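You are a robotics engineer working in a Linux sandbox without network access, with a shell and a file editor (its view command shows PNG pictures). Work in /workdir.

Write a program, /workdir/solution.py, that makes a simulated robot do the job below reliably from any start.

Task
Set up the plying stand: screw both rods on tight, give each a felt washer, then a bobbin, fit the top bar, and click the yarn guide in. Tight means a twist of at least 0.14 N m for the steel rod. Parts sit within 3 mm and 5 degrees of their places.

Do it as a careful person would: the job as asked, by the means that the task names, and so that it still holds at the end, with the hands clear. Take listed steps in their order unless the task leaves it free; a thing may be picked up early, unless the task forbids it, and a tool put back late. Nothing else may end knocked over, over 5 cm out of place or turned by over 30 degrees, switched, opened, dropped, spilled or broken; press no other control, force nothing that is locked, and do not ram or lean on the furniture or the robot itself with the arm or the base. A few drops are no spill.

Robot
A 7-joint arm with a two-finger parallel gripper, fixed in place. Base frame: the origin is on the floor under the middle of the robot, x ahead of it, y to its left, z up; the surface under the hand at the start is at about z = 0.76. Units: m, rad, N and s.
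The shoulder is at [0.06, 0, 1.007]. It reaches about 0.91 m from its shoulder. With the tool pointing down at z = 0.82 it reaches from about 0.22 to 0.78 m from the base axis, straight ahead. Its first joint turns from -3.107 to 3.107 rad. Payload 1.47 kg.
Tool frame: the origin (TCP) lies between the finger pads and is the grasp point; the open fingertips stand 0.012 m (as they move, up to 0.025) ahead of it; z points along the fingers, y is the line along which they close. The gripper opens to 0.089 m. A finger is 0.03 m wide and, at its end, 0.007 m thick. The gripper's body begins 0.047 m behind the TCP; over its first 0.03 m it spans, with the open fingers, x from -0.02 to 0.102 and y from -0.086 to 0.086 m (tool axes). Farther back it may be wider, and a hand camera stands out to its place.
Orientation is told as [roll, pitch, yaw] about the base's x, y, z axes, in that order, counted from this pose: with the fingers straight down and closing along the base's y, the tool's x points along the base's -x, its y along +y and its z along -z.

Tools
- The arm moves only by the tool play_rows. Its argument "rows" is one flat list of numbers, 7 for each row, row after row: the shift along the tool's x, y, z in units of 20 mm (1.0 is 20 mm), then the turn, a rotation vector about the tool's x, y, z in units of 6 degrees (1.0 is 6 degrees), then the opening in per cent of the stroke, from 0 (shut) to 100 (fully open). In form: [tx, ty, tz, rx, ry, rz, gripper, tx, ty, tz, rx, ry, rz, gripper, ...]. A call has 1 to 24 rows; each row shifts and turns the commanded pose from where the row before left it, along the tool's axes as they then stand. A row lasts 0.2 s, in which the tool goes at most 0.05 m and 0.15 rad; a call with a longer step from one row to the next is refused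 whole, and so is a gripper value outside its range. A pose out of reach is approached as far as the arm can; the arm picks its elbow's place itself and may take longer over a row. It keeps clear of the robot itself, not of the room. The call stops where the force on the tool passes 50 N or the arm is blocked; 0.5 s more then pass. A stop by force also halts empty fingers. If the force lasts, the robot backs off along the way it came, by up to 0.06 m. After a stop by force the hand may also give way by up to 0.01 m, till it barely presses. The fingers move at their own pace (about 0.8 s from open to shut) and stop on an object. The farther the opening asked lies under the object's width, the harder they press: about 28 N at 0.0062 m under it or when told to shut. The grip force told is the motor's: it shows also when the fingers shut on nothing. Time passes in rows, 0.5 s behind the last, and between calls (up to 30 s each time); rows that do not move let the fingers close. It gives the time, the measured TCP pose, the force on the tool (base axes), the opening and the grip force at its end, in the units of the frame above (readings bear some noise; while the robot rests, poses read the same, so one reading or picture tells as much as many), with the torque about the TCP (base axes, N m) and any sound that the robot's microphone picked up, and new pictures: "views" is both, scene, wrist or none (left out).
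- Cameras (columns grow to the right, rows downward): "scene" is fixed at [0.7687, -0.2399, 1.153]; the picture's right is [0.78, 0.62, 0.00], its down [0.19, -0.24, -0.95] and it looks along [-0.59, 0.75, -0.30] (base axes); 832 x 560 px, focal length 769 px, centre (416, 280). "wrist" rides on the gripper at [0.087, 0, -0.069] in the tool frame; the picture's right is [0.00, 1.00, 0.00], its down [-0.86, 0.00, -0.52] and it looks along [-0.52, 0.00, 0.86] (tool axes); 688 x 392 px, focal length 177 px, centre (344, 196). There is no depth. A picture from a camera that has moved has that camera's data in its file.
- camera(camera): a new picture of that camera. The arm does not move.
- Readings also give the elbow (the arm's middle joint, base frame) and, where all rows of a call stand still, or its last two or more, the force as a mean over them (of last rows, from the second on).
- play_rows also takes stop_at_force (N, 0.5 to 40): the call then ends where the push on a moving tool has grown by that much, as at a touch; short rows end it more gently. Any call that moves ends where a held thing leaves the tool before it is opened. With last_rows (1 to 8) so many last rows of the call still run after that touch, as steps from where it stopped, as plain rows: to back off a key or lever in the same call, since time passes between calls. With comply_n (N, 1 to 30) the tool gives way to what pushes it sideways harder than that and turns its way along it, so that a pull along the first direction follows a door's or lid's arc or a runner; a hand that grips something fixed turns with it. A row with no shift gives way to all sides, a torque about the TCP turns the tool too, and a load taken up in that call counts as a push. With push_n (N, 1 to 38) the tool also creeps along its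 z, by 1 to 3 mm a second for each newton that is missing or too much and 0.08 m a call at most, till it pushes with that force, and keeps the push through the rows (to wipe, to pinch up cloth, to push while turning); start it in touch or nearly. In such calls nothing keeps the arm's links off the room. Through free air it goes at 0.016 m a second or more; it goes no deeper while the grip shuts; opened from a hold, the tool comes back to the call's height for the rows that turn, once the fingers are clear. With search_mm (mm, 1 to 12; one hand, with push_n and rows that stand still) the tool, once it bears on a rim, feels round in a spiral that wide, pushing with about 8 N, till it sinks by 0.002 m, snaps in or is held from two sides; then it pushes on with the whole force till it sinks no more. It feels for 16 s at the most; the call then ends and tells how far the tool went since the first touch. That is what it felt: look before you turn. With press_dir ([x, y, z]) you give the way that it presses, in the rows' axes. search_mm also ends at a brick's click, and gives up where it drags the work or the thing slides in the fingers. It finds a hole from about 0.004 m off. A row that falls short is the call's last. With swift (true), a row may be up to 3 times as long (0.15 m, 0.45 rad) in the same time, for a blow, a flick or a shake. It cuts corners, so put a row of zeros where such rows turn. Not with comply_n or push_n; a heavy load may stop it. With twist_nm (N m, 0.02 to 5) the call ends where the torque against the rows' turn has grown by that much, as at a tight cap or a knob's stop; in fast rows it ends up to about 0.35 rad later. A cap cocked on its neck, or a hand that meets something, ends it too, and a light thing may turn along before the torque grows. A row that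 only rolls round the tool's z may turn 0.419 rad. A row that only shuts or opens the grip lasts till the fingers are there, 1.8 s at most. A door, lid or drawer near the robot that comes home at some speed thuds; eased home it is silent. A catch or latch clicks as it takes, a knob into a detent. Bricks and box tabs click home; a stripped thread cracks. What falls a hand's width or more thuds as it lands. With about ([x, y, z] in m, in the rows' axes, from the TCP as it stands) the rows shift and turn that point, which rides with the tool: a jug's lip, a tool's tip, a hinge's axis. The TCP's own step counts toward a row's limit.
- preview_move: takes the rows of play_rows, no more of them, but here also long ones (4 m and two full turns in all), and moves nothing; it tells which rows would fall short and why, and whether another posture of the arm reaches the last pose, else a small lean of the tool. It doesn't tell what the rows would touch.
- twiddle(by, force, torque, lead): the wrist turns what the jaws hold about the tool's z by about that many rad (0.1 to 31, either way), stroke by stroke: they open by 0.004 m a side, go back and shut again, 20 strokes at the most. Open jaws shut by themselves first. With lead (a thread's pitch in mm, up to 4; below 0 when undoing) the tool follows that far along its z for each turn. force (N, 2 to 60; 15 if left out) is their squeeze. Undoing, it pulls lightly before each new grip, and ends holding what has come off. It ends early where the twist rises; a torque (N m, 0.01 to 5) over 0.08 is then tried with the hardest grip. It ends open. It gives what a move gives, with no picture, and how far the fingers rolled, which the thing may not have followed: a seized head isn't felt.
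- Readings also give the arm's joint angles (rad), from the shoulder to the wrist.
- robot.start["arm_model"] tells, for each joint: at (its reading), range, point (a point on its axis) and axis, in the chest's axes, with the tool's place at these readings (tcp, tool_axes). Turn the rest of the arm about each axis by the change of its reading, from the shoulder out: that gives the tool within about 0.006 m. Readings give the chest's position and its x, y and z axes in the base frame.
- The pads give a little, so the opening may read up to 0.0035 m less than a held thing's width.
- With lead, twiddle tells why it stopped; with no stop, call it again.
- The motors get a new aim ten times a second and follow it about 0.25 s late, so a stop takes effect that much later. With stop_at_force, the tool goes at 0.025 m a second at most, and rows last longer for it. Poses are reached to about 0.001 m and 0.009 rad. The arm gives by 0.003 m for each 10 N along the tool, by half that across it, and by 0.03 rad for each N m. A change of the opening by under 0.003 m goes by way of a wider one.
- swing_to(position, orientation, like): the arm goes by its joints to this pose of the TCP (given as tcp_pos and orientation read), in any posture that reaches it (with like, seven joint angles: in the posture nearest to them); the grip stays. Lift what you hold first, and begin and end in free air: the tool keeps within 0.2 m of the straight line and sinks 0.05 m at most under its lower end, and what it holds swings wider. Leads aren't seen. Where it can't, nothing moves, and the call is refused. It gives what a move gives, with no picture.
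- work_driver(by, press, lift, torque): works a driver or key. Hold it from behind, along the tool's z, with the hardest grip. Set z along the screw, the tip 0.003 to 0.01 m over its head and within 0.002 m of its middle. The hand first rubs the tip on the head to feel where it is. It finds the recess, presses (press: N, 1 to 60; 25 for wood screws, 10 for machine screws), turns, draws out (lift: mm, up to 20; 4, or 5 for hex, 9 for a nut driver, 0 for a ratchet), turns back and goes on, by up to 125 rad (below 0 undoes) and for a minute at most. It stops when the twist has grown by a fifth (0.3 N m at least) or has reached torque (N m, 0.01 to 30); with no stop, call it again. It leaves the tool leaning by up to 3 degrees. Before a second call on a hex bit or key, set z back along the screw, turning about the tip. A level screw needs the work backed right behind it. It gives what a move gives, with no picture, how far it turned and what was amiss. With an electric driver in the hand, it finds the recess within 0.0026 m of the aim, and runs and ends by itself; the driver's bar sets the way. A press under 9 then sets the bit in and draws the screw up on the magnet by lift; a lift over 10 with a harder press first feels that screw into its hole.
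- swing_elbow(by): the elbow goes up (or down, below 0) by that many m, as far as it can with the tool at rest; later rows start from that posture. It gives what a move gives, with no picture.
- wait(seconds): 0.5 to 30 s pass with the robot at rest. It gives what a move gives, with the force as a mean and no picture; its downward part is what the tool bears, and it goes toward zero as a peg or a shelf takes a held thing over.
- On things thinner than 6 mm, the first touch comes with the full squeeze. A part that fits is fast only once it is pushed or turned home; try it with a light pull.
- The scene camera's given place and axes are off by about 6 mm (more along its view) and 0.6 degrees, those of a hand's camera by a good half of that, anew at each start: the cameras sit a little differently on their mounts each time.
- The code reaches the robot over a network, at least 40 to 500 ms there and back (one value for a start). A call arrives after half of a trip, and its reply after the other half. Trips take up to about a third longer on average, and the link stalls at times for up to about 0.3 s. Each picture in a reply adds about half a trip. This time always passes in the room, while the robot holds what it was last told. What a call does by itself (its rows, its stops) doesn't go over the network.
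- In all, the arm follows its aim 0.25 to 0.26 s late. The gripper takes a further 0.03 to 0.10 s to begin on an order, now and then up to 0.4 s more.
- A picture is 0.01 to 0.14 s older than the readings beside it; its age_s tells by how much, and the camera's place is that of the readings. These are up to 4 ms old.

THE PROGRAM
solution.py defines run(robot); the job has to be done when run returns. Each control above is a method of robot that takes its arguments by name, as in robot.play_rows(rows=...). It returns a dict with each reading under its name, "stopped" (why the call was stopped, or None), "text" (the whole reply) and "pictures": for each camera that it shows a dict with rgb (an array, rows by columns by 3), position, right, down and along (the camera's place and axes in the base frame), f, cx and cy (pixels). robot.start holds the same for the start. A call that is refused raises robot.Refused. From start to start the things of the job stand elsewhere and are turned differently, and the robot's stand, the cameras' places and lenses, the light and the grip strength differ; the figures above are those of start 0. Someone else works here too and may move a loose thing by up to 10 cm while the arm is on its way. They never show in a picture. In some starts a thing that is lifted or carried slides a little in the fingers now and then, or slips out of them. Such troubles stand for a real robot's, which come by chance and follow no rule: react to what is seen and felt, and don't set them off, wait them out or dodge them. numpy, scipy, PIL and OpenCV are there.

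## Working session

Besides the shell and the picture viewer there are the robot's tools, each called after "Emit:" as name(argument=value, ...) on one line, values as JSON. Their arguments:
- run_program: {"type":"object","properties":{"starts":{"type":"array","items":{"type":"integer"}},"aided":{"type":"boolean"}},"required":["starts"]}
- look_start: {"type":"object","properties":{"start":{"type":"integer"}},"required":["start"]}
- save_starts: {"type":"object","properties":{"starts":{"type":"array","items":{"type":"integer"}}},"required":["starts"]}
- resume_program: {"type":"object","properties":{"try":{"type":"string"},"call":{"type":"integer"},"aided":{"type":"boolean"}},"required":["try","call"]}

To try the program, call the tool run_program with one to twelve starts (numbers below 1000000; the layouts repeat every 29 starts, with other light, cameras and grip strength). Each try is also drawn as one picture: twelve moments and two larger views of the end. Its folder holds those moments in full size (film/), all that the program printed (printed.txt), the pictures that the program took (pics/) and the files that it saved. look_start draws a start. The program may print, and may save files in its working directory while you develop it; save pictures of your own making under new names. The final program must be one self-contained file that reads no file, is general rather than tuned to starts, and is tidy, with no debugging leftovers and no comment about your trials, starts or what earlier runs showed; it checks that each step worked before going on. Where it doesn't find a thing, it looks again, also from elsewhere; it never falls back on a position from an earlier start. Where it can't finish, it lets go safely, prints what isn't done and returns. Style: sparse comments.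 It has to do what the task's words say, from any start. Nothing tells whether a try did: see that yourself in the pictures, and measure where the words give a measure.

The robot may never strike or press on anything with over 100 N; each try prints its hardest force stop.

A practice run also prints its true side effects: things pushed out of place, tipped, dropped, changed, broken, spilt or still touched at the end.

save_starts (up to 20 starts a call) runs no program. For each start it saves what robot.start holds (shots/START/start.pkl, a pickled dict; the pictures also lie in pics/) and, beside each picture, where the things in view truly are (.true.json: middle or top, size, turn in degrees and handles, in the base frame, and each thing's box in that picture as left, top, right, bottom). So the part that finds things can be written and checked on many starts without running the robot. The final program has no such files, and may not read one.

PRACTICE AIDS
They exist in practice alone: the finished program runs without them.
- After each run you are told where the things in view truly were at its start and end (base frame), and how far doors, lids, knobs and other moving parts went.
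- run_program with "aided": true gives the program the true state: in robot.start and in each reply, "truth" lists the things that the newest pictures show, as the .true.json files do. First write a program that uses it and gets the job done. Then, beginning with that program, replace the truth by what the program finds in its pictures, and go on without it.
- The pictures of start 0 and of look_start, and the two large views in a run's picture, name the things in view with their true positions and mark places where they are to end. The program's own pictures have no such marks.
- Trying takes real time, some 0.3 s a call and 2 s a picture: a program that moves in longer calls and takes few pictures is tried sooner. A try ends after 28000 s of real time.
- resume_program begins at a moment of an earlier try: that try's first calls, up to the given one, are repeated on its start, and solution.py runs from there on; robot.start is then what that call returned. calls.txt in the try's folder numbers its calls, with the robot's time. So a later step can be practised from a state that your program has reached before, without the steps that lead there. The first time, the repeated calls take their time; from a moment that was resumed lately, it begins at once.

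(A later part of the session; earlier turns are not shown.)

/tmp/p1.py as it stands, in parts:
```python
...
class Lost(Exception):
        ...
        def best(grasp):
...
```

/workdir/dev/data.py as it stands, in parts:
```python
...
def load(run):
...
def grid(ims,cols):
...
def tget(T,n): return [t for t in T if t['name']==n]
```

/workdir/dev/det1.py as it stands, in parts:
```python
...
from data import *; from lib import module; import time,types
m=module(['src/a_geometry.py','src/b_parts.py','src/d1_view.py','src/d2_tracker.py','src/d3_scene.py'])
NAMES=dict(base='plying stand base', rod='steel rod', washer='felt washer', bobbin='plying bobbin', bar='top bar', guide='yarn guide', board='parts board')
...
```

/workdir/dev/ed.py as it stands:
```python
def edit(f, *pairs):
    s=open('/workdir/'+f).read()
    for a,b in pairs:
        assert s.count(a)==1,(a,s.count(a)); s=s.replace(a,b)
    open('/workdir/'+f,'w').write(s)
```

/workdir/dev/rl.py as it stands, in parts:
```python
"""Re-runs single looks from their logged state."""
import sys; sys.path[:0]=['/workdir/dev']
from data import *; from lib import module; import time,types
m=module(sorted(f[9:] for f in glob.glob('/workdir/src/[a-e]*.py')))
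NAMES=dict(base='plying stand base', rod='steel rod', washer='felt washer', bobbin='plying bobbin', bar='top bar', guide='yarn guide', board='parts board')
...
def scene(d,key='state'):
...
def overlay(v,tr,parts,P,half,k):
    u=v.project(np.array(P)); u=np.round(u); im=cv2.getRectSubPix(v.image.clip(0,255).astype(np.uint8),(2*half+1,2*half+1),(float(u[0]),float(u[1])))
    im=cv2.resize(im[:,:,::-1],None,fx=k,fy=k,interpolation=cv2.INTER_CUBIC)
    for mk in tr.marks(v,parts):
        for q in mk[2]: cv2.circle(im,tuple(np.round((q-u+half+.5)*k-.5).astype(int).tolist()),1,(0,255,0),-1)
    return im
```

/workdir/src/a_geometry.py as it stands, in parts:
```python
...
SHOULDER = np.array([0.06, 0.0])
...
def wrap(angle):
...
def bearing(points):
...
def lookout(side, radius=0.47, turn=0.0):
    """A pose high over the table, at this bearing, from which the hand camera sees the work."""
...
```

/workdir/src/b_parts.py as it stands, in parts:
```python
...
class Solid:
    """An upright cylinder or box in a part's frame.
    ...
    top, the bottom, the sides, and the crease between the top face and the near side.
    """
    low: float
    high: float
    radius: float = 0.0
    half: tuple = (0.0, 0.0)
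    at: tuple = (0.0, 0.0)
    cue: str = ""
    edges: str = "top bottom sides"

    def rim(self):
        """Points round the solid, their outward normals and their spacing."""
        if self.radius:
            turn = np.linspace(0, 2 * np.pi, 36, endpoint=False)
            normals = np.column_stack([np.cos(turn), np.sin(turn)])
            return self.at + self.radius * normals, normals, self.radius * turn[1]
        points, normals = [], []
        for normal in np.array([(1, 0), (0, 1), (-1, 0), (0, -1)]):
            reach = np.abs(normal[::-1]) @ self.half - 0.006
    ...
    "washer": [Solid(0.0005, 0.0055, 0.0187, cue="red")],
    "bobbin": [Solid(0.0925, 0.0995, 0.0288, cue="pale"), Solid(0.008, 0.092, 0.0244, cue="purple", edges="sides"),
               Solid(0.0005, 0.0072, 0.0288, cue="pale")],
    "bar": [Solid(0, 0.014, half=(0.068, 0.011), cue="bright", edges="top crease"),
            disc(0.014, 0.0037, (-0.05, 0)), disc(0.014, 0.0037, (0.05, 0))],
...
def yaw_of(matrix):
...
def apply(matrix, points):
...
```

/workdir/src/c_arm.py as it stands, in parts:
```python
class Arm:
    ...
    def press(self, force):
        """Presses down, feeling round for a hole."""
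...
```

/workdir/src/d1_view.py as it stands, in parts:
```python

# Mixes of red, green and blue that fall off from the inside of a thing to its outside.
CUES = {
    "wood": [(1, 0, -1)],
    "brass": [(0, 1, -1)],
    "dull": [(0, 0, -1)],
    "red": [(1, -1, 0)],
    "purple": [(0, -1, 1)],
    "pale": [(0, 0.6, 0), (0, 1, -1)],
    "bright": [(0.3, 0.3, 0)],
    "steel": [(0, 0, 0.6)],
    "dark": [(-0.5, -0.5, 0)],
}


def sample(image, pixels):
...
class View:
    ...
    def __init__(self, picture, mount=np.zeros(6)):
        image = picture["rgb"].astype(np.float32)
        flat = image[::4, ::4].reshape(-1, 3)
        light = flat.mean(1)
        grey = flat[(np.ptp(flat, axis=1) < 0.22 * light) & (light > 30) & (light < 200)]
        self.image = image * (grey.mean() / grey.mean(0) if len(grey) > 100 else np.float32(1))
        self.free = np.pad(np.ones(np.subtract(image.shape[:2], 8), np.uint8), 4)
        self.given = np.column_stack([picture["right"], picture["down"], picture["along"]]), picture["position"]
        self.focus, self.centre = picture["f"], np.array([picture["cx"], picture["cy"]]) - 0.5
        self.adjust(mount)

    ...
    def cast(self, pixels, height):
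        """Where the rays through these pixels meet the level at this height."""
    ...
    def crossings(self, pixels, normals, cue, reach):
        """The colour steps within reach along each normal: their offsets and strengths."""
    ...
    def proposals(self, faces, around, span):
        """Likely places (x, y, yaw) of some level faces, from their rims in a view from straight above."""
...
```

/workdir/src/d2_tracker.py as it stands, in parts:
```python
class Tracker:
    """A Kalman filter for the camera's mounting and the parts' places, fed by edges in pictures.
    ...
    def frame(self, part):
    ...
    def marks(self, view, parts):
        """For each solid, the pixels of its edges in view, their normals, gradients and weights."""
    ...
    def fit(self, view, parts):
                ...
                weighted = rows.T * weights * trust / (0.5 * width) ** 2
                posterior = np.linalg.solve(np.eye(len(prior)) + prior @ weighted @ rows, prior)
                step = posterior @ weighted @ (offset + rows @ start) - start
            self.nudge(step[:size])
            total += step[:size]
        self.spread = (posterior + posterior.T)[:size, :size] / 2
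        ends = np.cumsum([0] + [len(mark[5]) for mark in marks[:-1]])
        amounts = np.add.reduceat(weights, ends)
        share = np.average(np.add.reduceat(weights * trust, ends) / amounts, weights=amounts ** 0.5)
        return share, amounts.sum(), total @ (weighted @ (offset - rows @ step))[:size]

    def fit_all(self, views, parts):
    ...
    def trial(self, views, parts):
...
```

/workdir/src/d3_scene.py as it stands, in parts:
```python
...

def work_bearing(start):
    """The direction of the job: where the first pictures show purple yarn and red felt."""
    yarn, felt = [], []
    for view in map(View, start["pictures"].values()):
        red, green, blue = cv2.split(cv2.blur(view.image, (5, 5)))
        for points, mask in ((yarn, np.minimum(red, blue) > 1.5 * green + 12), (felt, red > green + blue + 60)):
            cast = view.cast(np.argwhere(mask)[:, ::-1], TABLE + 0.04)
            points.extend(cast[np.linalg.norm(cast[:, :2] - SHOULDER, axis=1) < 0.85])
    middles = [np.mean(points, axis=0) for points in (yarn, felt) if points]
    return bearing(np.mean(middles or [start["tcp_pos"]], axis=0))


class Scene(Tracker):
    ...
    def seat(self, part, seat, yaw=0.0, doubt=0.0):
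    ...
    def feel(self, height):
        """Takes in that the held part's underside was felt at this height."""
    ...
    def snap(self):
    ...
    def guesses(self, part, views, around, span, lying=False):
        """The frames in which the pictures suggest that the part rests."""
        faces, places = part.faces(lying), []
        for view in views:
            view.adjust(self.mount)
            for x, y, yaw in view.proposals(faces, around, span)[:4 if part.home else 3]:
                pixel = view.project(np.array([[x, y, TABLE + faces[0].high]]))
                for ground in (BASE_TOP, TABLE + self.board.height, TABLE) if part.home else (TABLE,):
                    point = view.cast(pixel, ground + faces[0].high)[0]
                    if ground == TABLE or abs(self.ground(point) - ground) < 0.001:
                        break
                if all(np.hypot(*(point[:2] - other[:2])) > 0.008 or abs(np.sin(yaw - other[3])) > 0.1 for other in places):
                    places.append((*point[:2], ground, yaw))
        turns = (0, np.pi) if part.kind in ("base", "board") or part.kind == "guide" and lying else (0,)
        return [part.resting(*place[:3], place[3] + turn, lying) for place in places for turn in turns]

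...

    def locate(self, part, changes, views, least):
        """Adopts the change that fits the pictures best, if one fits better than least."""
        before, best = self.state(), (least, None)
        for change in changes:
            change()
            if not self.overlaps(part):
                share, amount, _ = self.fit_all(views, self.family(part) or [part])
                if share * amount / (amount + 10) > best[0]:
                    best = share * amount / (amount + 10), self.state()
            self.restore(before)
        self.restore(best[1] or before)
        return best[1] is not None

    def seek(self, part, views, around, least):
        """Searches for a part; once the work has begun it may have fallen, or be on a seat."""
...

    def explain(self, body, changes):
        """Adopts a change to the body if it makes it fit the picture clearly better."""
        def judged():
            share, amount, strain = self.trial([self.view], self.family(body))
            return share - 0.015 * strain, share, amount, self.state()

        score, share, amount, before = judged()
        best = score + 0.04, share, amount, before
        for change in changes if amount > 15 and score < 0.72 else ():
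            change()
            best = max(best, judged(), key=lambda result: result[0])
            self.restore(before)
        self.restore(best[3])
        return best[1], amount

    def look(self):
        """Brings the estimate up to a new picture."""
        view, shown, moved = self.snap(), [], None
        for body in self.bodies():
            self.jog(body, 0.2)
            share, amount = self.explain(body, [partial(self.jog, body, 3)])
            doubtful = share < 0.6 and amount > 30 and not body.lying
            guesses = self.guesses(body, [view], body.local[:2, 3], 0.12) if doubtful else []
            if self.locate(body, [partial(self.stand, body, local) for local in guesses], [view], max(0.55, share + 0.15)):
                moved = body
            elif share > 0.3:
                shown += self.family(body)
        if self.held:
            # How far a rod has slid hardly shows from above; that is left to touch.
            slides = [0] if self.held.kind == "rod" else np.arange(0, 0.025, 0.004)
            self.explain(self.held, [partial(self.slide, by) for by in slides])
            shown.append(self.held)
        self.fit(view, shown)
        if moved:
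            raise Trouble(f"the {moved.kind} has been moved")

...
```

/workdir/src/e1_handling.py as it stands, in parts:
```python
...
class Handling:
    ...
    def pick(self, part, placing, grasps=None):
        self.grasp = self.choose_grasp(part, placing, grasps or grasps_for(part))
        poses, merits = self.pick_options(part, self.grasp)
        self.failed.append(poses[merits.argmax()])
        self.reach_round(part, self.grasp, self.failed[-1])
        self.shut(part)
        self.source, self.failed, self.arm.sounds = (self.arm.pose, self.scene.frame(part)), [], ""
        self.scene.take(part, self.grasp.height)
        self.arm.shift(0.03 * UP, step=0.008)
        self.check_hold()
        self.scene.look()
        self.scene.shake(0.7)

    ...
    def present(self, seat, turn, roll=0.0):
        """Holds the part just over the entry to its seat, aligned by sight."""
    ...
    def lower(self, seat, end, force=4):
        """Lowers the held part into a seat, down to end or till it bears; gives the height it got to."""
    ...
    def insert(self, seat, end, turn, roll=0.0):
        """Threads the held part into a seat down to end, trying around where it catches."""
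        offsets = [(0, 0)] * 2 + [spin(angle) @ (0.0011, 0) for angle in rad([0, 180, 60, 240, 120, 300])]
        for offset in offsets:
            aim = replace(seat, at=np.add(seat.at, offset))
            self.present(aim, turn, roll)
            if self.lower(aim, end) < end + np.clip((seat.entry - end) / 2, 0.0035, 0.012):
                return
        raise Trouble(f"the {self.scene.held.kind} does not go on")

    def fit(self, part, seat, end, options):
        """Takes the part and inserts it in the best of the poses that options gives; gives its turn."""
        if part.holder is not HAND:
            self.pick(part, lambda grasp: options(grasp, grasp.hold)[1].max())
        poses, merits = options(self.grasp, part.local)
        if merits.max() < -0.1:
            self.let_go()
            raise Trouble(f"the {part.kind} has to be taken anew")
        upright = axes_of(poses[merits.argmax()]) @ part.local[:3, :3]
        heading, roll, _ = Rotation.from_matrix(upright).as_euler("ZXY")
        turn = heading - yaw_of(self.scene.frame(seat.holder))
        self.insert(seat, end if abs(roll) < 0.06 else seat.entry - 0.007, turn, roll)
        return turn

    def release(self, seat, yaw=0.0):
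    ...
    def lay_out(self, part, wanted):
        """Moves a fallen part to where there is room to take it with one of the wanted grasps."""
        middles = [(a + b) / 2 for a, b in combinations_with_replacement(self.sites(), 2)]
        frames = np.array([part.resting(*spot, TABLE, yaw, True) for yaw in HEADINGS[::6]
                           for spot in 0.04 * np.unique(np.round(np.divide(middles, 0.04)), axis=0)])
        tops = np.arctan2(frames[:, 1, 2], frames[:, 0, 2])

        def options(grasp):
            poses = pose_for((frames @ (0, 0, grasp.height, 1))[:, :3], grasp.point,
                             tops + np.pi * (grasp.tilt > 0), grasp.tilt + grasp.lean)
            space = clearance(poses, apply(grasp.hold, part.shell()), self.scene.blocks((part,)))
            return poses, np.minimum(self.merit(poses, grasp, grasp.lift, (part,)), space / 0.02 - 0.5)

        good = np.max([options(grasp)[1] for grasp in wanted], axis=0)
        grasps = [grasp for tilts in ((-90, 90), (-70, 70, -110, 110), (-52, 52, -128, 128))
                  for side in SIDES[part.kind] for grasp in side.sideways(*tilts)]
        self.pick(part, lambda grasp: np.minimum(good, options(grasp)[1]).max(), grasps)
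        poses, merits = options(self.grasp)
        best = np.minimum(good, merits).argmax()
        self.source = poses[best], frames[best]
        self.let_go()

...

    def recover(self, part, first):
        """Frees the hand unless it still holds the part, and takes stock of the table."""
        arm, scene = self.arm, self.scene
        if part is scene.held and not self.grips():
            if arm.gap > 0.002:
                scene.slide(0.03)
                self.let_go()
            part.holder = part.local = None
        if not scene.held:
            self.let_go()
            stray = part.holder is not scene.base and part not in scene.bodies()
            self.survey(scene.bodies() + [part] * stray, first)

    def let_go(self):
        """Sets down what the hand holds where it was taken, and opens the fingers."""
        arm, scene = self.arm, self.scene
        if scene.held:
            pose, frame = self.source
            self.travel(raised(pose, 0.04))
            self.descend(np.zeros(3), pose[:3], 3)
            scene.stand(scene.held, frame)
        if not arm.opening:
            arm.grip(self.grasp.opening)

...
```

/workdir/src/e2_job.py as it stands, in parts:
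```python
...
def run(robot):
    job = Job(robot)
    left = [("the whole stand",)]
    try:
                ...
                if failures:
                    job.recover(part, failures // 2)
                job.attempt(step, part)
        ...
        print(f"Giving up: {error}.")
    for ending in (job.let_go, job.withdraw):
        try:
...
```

View /workdir/v/ov.png

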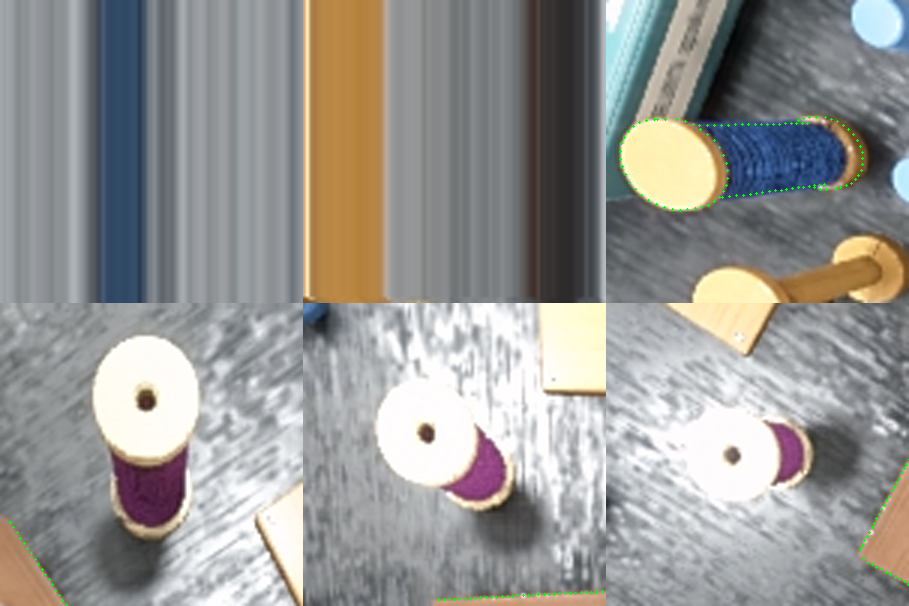

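```bash
cd /workdir && cat > /tmp/p5.py <<'E'
import sys; sys.path[:0]=['/workdir/dev']
from ed import edit
edit('src/d1_view.py',
('''# Mixes of red, green and blue that fall off from the inside of a thing to its outside.
CUES = {
    "wood": [(1, 0, -1)],
    "brass": [(0, 1, -1)],
    "dull": [(0, 0, -1)],
    "red": [(1, -1, 0)],
    "purple": [(0, -1, 1)],
    "pale": [(0, 0.6, 0), (0, 1, -1)],
    "bright": [(0.3, 0.3, 0)],
    "steel": [(0, 0, 0.6)],
    "dark": [(-0.5, -0.5, 0)],
}
''','''# Mixes of red, green, blue and the lesser of red and blue that fall off from the inside of
# a thing to its outside.
CUES = {
    "wood": [(1, 0, -1, 0)],
    "brass": [(0, 1, -1, 0)],
    "dull": [(0, 0, -1, 0)],
    "red": [(1, -1, 0, 0)],
    "purple": [(0, -1, 0, 1)],
    "pale": [(0, 0.6, 0, 0), (0, 1, -1, 0)],
    "bright": [(0.3, 0.3, 0, 0)],
    "steel": [(0, 0, 0.6, 0)],
    "dark": [(-0.5, -0.5, 0, 0)],
}
'''),
('''        self.image = image * (grey.mean() / grey.mean(0) if len(grey) > 100 else np.float32(1))
''','''        image *= grey.mean() / grey.mean(0) if len(grey) > 100 else 1
        self.image = np.dstack([image, np.minimum(image[..., 0], image[..., 2])])
'''))
edit('src/b_parts.py',
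('''    edges: str = "top bottom sides"
''','''    edges: str = "top bottom sides"
    weight: float = 1.0
'''),
('''    "bobbin": [Solid(0.0925, 0.0995, 0.0288, cue="pale"), Solid(0.008, 0.092, 0.0244, cue="purple", edges="sides"),
''','''    "bobbin": [Solid(0.0925, 0.0995, 0.0288, cue="pale"),
               Solid(0.008, 0.092, 0.0244, cue="purple", edges="sides", weight=3),
'''))
edit('src/d2_tracker.py',
('''        share = np.average(np.add.reduceat(weights * trust, ends) / amounts, weights=amounts ** 0.5)
''','''        share = np.average(np.add.reduceat(weights * trust, ends) / amounts,
                           weights=amounts ** 0.5 * [mark[1].weight for mark in marks])
'''))
edit('src/d3_scene.py',
('''        red, green, blue = cv2.split(cv2.blur(view.image, (5, 5)))
        for points, mask in ((yarn, np.minimum(red, blue) > 1.5 * green + 12), (felt, red > green + blue + 60)):
''','''        red, green, blue, lesser = cv2.split(cv2.blur(view.image, (5, 5)))
        for points, mask in ((yarn, lesser > 1.5 * green + 12), (felt, red > green + blue + 60)):
'''),
('''            points.extend(cast[np.linalg.norm(cast[:, :2] - SHOULDER, axis=1) < 0.85])
''','''            points.extend(cast[in_reach(cast)])
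'''),
('''def work_bearing(start):''','''def in_reach(points):
    return np.abs(np.linalg.norm(np.asarray(points)[..., :2] - SHOULDER, axis=-1) - 0.54) < 0.33


def work_bearing(start):'''),
('''            for x, y, yaw in view.proposals(faces, around, span)[:4 if part.home else 3]:
''','''            for x, y, yaw in list(filter(in_reach, view.proposals(faces, around, span)))[:4 if part.home else 3]:
'''),
('''    def explain(self, body, changes):
        """Adopts a change to the body if it makes it fit the picture clearly better."""''',
'''    def explain(self, body, changes, good):
        """Where the body's fit to the picture is not good, adopts a change that clearly betters it."""'''),
('amount > 15 and score < 0.72 else','amount > 15 and score < good else'),
('[partial(self.jog, body, 3)])','[partial(self.jog, body, 3)], 0.72)'),
('for by in slides])','for by in slides], 0.55)'))
edit('src/e1_handling.py',
('''        for offset in offsets:
            aim = replace(seat, at=np.add(seat.at, offset))
            self.present(aim, turn, roll)
            if self.lower(aim, end) < end + np.clip((seat.entry - end) / 2, 0.0035, 0.012):
                return
''','''        deep = end + np.clip((seat.entry - end) / 2, 0.0035, 0.012)
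        for attempt, offset in enumerate(offsets):
            aim = replace(seat, at=np.add(seat.at, offset))
            self.present(aim, turn, roll)
            height = self.lower(aim, end)
            if height > deep and attempt in (3, 7):
                self.arm.press(6)
                height = self.lower(aim, end)
            if height < deep or self.arm.clicked:
                return
            if seat.entry - 0.008 < height < seat.entry - 0.002:
                self.scene.feel(seat.entry)
'''),
('''        if merits.max() < -0.1:
            self.let_go()
''','''        if merits.max() < -0.1:
            self.put_back()
'''),
('''        self.source, self.failed, self.arm.sounds = (self.arm.pose, self.scene.frame(part)), [], ""
''','''        self.source, self.failed, self.arm.sounds = (self.arm.pose, self.scene.frame(part), part.holder), [], ""
'''),
('self.source = poses[best], frames[best]','self.source = poses[best], frames[best], None'),
('''    def recover(self, part, first):
        """Frees the hand unless it still holds the part, and takes stock of the table."""
''','''    def recover(self, part, failures):
        """Takes stock of the table. A part that is still held stays in the hand for a second try."""
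'''),
('''            part.holder = part.local = None
        if not scene.held:
''','''            part.holder = part.local = None
        if failures % 3 == 2:
            self.put_back()
        if not scene.held:
'''),
('[part] * stray, first)','[part] * stray, failures // 2)'),
('''    def let_go(self):
''','''    def put_back(self):
        """Returns what the hand holds, by sight if it came from the board."""
        part, board = self.scene.held, self.scene.board
        if part and self.source[2] is board:
            self.insert(part.home, part.home.height - 0.002, self.source[0][3] - yaw_of(board.local))
            self.release(part.home, wrap(yaw_of(self.source[1]) - yaw_of(board.local)))
        self.let_go()

    def let_go(self):
'''),
('pose, frame = self.source\n','pose, frame, _ = self.source\n'))
edit('src/e2_job.py',('job.recover(part, failures // 2)','job.recover(part, failures)'),('(job.let_go, job.withdraw)','(job.put_back, job.let_go, job.withdraw)'))
E
python3 /tmp/p5.py; sed -i 's/v.image.clip(0,255).astype(np.uint8)/np.ascontiguousarray(v.image[...,:3]).clip(0,255).astype(np.uint8)/' dev/rl.py
cat > dev/margins.py <<'E'
"""First surveys: the score of the true place and of the best false one, for each body."""
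import sys; sys.path[:0]=['/workdir/dev']
from rl import *
k,n=map(int,sys.argv[1:3]); fa=m.Tracker.fit_all; R=[]
def fit_all(s,v,parts):
    r=fa(s,v,parts); R.append((parts[0].kind,s.frame(parts[0]).copy(),r[0]*r[1]/(r[1]+10))); return r
m.Tracker.fit_all=fit_all
for i,run in enumerate(sorted(sum([glob.glob(f'/workdir/runs/{p}*') for p in sys.argv[3:]],[]))):
    if i%n!=k: continue
    L,P=load(run[14:]); views=[scene(d).snap() for d in P[:3]]; sc=scene(P[0]); around=m.lookout(m.bearing(P[1]['pose']),.55); T=sum((d.get('truth',[]) for d in P[:3]),[]); out=[]
    for p in sc.parts[:5]:
        R.clear(); ok=sc.seek(p,views,around,m.SEEN); good=[0]; bad=[0]
        for kind,F,s in R:
            t=[t for t in tget(T,NAMES[kind]) if np.linalg.norm(F[:2,3]-t['centre'][:2])<.008 and (kind=='bobbin' or abs(m.wrap((m.yaw_of(F)-np.radians(t['yaw']))*(1+(kind=='bar'))))<.15)]
            (good if t else bad).append(s)
        out.append('%s %.2f/%.2f%s'%(p.kind[:3],max(good),max(bad),'!!' if max(good)<max(bad)+.12 or max(good)<.55 else '  '))
    print(run[-12:],*out,flush=True)
E
export OMP_NUM_THREADS=1; (python3 dev/margins.py 0 2 015 016 019 020 023 > /tmp/f0.txt 2>&1 & python3 dev/margins.py 1 2 015 016 019 020 023 > /tmp/f1.txt 2>&1; wait); cat /tmp/f0.txt /tmp/f1.txt | sort | cut -c1-150
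```

```text
/015_start11 boa 0.80/0.48   bas 0.71/0.48   bob 0.74/0.10   bob 0.70/0.10   bar 0.89/0.40  
/015_start21 boa 0.82/0.49   bas 0.77/0.50   bob 0.76/0.09   bob 0.64/0.09   bar 0.88/0.28  
/015_start22 boa 0.84/0.51   bas 0.68/0.46   bob 0.70/0.12   bob 0.62/0.12   bar 0.86/0.41  
/015_start26 boa 0.84/0.50   bas 0.72/0.45   bob 0.87/0.07   bob 0.67/0.07   bar 0.81/0.31  
/016_start11 boa 0.80/0.49   bas 0.71/0.48   bob 0.73/0.09   bob 0.70/0.10   bar 0.89/0.40  
/016_start26 boa 0.84/0.50   bas 0.71/0.46   bob 0.87/0.08   bob 0.68/0.06   bar 0.82/0.32  
/016_start30 boa 0.86/0.54   bas 0.84/0.56   bob 0.69/0.08   bob 0.68/0.07   bar 0.85/0.32  
/016_start32 boa 0.74/0.46   bas 0.72/0.46   bob 0.73/0.08   bob 0.58/0.09   bar 0.77/0.32  
/016_start33 boa 0.80/0.47   bas 0.81/0.53   bob 0.70/0.10   bob 0.58/0.10   bar 0.81/0.31  
/016_start34 boa 0.82/0.52   bas 0.79/0.51   bob 0.73/0.14   bob 0.69/0.13   bar 0.89/0.32  
/016_start36 boa 0.82/0.46   bas 0.77/0.51   bob 0.73/0.26   bob 0.56/0.25   bar 0.76/0.34  
/016_start37 boa 0.84/0.50   bas 0.82/0.53   bob 0.72/0.08   bob 0.60/0.08   bar 0.89/0.34  
/016_start38 boa 0.84/0.51   bas 0.75/0.48   bob 0.74/0.12   bob 0.70/0.12   bar 0.88/0.41  
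/016_start39 boa 0.80/0.49   bas 0.77/0.50   bob 0.73/0.11   bob 0.68/0.11   bar 0.87/0.33  
/016_start41 boa 0.78/0.52   bas 0.82/0.53   bob 0.67/0.09   bob 0.62/0.10   bar 0.89/0.33  
/016_start42 boa 0.76/0.44   bas 0.75/0.50   bob 0.66/0.06   bob 0.61/0.06   bar 0.80/0.23  
/019_start87 boa 0.74/0.48   bas 0.74/0.49   bob 0.69/0.10   bob 0.51/0.09!! bar 0.79/0.26  
/019_start88 boa 0.82/0.54   bas 0.83/0.54   bob 0.84/0.10   bob 0.69/0.10   bar 0.89/0.57  
/019_start89 boa 0.86/0.51   bas 0.81/0.53   bob 0.54/0.17!! bob 0.58/0.16   bar 0.88/0.39  
/019_start91 boa 0.79/0.47   bas 0.80/0.53   bob 0.68/0.10   bob 0.54/0.10!! bar 0.82/0.30  
/019_start92 boa 0.79/0.49   bas 0.75/0.49   bob 0.66/0.12   bob 0.63/0.12   bar 0.88/0.30  
/019_start94 boa 0.85/0.49   bas 0.83/0.54   bob 0.74/0.24   bob 0.66/0.25   bar 0.86/0.34  
020_start131 boa 0.84/0.51   bas 0.79/0.50   bob 0.75/0.20   bob 0.63/0.20   bar 0.89/0.27  
020_start132 boa 0.80/0.53   bas 0.75/0.48   bob 0.69/0.13   bob 0.57/0.13   bar 0.89/0.28  
020_start133 boa 0.80/0.49   bas 0.75/0.47   bob 0.72/0.04   bob 0.64/0.04   bar 0.85/0.28  
020_start134 boa 0.82/0.52   bas 0.79/0.52   bob 0.74/0.11   bob 0.63/0.11   bar 0.84/0.31  
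020_start135 boa 0.82/0.48   bas 0.55/0.43!! bob 0.80/0.09   bob 0.70/0.09   bar 0.75/0.29  
020_start136 boa 0.84/0.50   bas 0.78/0.50   bob 0.75/0.08   bob 0.65/0.08   bar 0.89/0.52  
020_start137 boa 0.80/0.48   bas 0.72/0.50   bob 0.74/0.07   bob 0.61/0.07   bar 0.85/0.28  
020_start138 boa 0.79/0.48   bas 0.72/0.47   bob 0.68/0.10   bob 0.61/0.10   bar 0.83/0.38  
020_start139 boa 0.79/0.44   bas 0.76/0.50   bob 0.58/0.11   bob 0.58/0.11   bar 0.86/0.28  
020_start140 boa 0.83/0.50   bas 0.80/0.52   bob 0.67/0.13   bob 0.60/0.13   bar 0.85/0.36  
020_start141 boa 0.82/0.52   bas 0.84/0.54   bob 0.77/0.12   bob 0.71/0.13   bar 0.86/0.45  
020_start143 boa 0.77/0.49   bas 0.61/0.42   bob 0.69/0.17   bob 0.64/0.18   bar 0.88/0.27  
023_start132 boa 0.80/0.53   bas 0.76/0.49   bob 0.69/0.13   bob 0.57/0.13   bar 0.89/0.29  
023_start143 boa 0.77/0.49   bas 0.62/0.42   bob 0.70/0.17   bob 0.63/0.17   bar 0.88/0.27  
023_start145 boa 0.81/0.52   bas 0.81/0.52   bob 0.78/0.09   bob 0.60/0.09   bar 0.84/0.37  
023_start146 boa 0.84/0.51   bas 0.83/0.54   bob 0.77/0.10   bob 0.67/0.09   bar 0.86/0.33  
023_start147 boa 0.84/0.50   bas 0.78/0.50   bob 0.59/0.00   bob 0.60/0.00   bar 0.88/0.37  
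023_start148 boa 0.76/0.49   bas 0.73/0.48   bob 0.69/0.09   bob 0.60/0.09   bar 0.84/0.27  
023_start149 boa 0.80/0.47   bas 0.80/0.53   bob 0.71/0.15   bob 0.63/0.14   bar 0.82/0.27  
023_start150 boa 0.84/0.50   bas 0.78/0.50   bob 0.71/0.13   bob 0.66/0.13   bar 0.89/0.32  
023_start151 boa 0.83/0.52   bas 0.66/0.46   bob 0.87/0.12   bob 0.69/0.12   bar 0.90/0.36  
023_start152 boa 0.84/0.50   bas 0.83/0.54   bob 0.74/0.22   bob 0.65/0.22   bar 0.85/0.30  
023_start153 boa 0.84/0.50   bas 0.86/0.56   bob 0.77/0.09   bob 0.57/0.00   bar 0.90/0.34  
023_start154 boa 0.81/0.51   bas 0.73/0.45   bob 0.75/0.13   bob 0.69/0.13   bar 0.88/0.46  
s/015_start2 boa 0.83/0.50   bas 0.77/0.52   bob 0.47/0.00!! bob 0.46/0.00!! bar 0.81/0.33  
s/015_start6 boa 0.76/0.50   bas 0.69/0.47   bob 0.85/0.06   bob 0.66/0.04   bar 0.88/0.28  
```

```bash
cd /workdir && cat > /tmp/s2.py <<'E'
import sys; sys.path[:0]=['/workdir/dev']
from rl import *
ims=[]
for run in ('015_start2','019_start87'):
    L,P=load(run); views=[scene(d).snap() for d in P[:3]]; sc=scene(P[0]); around=m.lookout(m.bearing(P[1]['pose']),.55)
    for p in sc.parts[:4]: sc.seek(p,views,around,.3)
    for p in sc.parts[2:4]:
        for v in views:
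            out=[]
            for _,s,px,n,g,w in sc.marks(v,[p]):
                off,st=v.crossings(px,n,s.cue,3); b=st.argmax(1); o=off[np.arange(len(b)),b]; out.append('%s n%.0f str %.2f off %.1f+-%.1f'%(s.cue,w.sum(),st.max(1).mean(),np.median(o),o.std()))
            print(run,out,np.round(sc.trial([v],[p]),2))
            ims.append(overlay(v,sc,[p],m.apply(p.local,(0,0,.05)),37,4))
cv2.imwrite('/workdir/v/ov.png',grid(ims,6))
E
OMP_NUM_THREADS=1 python3 /tmp/s2.py
```

```text
015_start2 ['pale n9 str 0.80 off 0.2+-0.4'] [0.75 9.49 0.35]
015_start2 ['pale n38 str 0.92 off -0.2+-0.7', 'purple n14 str 0.59 off -1.0+-1.1', 'pale n15 str 0.53 off 0.0+-1.4'] [ 0.54 66.62  0.68]
015_start2 ['pale n33 str 0.91 off -0.1+-0.3', 'purple n9 str 0.49 off -1.3+-1.3', 'pale n15 str 0.38 off 0.3+-1.5'] [ 0.49 56.62  0.65]
015_start2 ['pale n38 str 0.87 off 0.5+-0.7', 'purple n11 str 0.66 off -1.1+-1.1', 'pale n19 str 0.42 off 0.4+-1.7'] [5.500e-01 6.747e+01 4.000e-02]
015_start2 ['pale n37 str 0.81 off -0.2+-0.8', 'purple n6 str 0.44 off -0.9+-1.4', 'pale n17 str 0.53 off 0.5+-1.4'] [ 0.46 59.88  0.31]
015_start2 ['pale n34 str 0.70 off -0.3+-0.6', 'purple n4 str 0.27 off -1.2+-1.4', 'pale n15 str 0.57 off 0.7+-1.3'] [ 0.44 53.32  0.36]
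019_start87 ['pale n33 str 0.93 off 0.4+-0.5', 'pale n15 str 0.92 off 0.5+-0.2'] [ 0.89 47.37  0.4 ]
019_start87 ['pale n30 str 0.90 off 0.3+-0.3', 'purple n3 str 0.39 off -0.6+-1.4', 'pale n14 str 0.90 off 0.6+-0.2'] [ 0.67 47.92  0.05]
019_start87 ['pale n35 str 0.91 off 0.2+-0.2', 'purple n5 str 0.49 off -1.1+-1.2', 'pale n16 str 0.89 off 0.5+-0.4'] [ 0.67 55.24  0.33]
019_start87 ['pale n7 str 0.88 off 0.9+-0.4', 'purple n16 str 0.72 off -0.4+-0.7', 'pale n20 str 0.70 off -0.1+-0.7'] [ 0.59 43.18  0.27]
019_start87 ['pale n39 str 0.85 off -0.1+-0.4', 'purple n13 str 0.59 off -1.2+-1.1', 'pale n18 str 0.60 off 0.3+-0.7'] [ 0.52 69.18  0.15]
019_start87 ['pale n36 str 0.87 off -0.0+-0.3', 'purple n9 str 0.56 off -1.3+-1.2', 'pale n17 str 0.62 off 0.5+-0.9'] [5.300e-01 6.188e+01 6.000e-02]
```

View /workdir/v/ov.png

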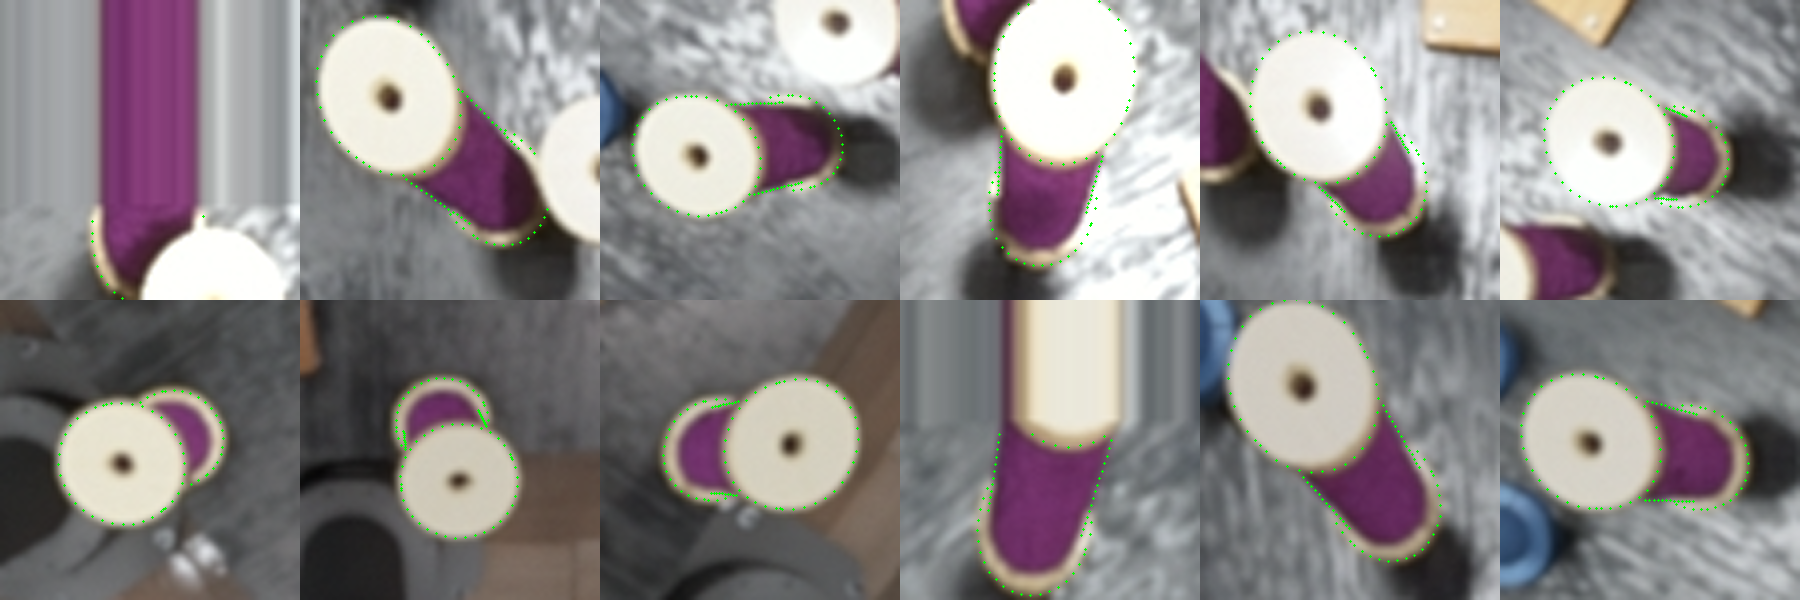

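```bash
cd /workdir && cp old/src_020/d1_view.py old/src_020/b_parts.py old/src_020/d2_tracker.py src/ && cat > /tmp/p6.py <<'E'
import sys; sys.path[:0]=['/workdir/dev']
from ed import edit
edit('src/d3_scene.py',
('''        red, green, blue, lesser = cv2.split(cv2.blur(view.image, (5, 5)))
        for points, mask in ((yarn, lesser > 1.5 * green + 12), (felt, red > green + blue + 60)):
''','''        red, green, blue = cv2.split(cv2.blur(view.image, (5, 5)))
        for points, mask in ((yarn, np.minimum(red, blue) > 1.5 * green + 12), (felt, red > green + blue + 60)):
'''),
('''    def locate(self, part, changes, views, least):''','''    def wrong_yarn(self, part, views):
        """Whether the place where the part should show purple yarn has another colour."""
        colours = [sample(view.image, (pixels - 3 * normals)[None])[0] for view in views
                   for _, solid, pixels, normals, *_ in self.marks(view, [part]) if solid.cue == "purple"]
        red, green, blue = np.vstack([*colours, np.zeros((0, 3))]).T
        return np.sum(np.minimum(red, blue) > 1.15 * green + 3) < 0.2 * len(red)

    def locate(self, part, changes, views, least):'''),
('''                if share * amount / (amount + 10) > best[0]:
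''','''                if share * amount / (amount + 10) > best[0] and not self.wrong_yarn(part, views):
'''))
edit('dev/margins.py',('r[0]*r[1]/(r[1]+10)))','r[0]*r[1]/(r[1]+10)*(not s.wrong_yarn(parts[0],v))))'))
E
python3 /tmp/p6.py; export OMP_NUM_THREADS=1; (python3 dev/margins.py 0 2 015 016 019 020 023 > /tmp/f0.txt 2>&1 & python3 dev/margins.py 1 2 015 016 019 020 023 > /tmp/f1.txt 2>&1; wait); cat /tmp/f0.txt /tmp/f1.txt | sort | awk '{print $7,$9}' | tr '\n' ' '; grep -h '!!' /tmp/f?.txt; cat /tmp/f?.txt | wc -l
```

```text
0.80/0.00 0.75/0.00 0.82/0.00 0.71/0.00 0.79/0.00 0.70/0.00 0.87/0.00 0.73/0.00 0.80/0.00 0.76/0.00 0.87/0.00 0.74/0.00 0.76/0.00 0.68/0.00 0.76/0.00 0.65/0.00 0.76/0.00 0.65/0.00 0.79/0.00 0.75/0.00 0.80/0.00 0.63/0.00 0.79/0.00 0.64/0.00 0.81/0.00 0.74/0.00 0.79/0.00 0.73/0.00 0.73/0.00 0.67/0.00 0.73/0.00 0.69/0.00 0.76/0.10 0.58/0.00 0.84/0.00 0.76/0.00 0.63/0.00 0.65/0.00 0.74/0.00 0.62/0.00 0.72/0.00 0.70/0.00 0.79/0.00 0.70/0.00 0.80/0.00 0.68/0.00 0.76/0.00 0.66/0.00 0.77/0.00 0.70/0.00 0.79/0.00 0.67/0.00 0.82/0.00 0.77/0.00 0.79/0.00 0.68/0.00 0.80/0.00 0.70/0.00 0.76/0.00 0.71/0.00 0.67/0.00 0.64/0.00 0.74/0.00 0.64/0.00 0.82/0.00 0.75/0.00 0.77/0.00 0.68/0.00 0.75/0.00 0.66/0.00 0.77/0.00 0.67/0.00 0.83/0.00 0.64/0.00 0.77/0.00 0.75/0.00 0.65/0.00 0.65/0.00 0.76/0.00 0.69/0.00 0.79/0.00 0.68/0.00 0.77/0.00 0.70/0.00 0.87/0.00 0.72/0.00 0.80/0.00 0.71/0.00 0.82/0.10 0.60/0.00 0.83/0.00 0.74/0.00 0.51/0.00!! 0.51/0.00!! 0.85/0.00 0.72/0.00 020_start135 boa 0.82/0.48   bas 0.55/0.43!! bob 0.82/0.00   bob 0.77/0.00   bar 0.75/0.29  
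s/015_start2 boa 0.83/0.50   bas 0.77/0.52   bob 0.51/0.00!! bob 0.51/0.00!! bar 0.81/0.33  
70
```

```bash
cd /workdir; ls; wc -l src/*.py; cat dev/build.sh
```

```text
__pycache__
crop.py
dev
mont.py
old
pics
runs
shots
solution.py
src
start0
summ.py
summ.txt
v
  220 src/a_geometry.py
  167 src/b_parts.py
   84 src/c_arm.py
   95 src/d1_view.py
  159 src/d2_tracker.py
  228 src/d3_scene.py
  395 src/e1_handling.py
  247 src/e2_job.py
 1595 total
#!/bin/sh
cd /workdir
case "$1" in
 spy) cat src/[a-e]*.py dev/hook.py > solution.py;;
 final) cat src/[a-e]*.py > solution.py;;
esac
python3 -m py_compile solution.py
```

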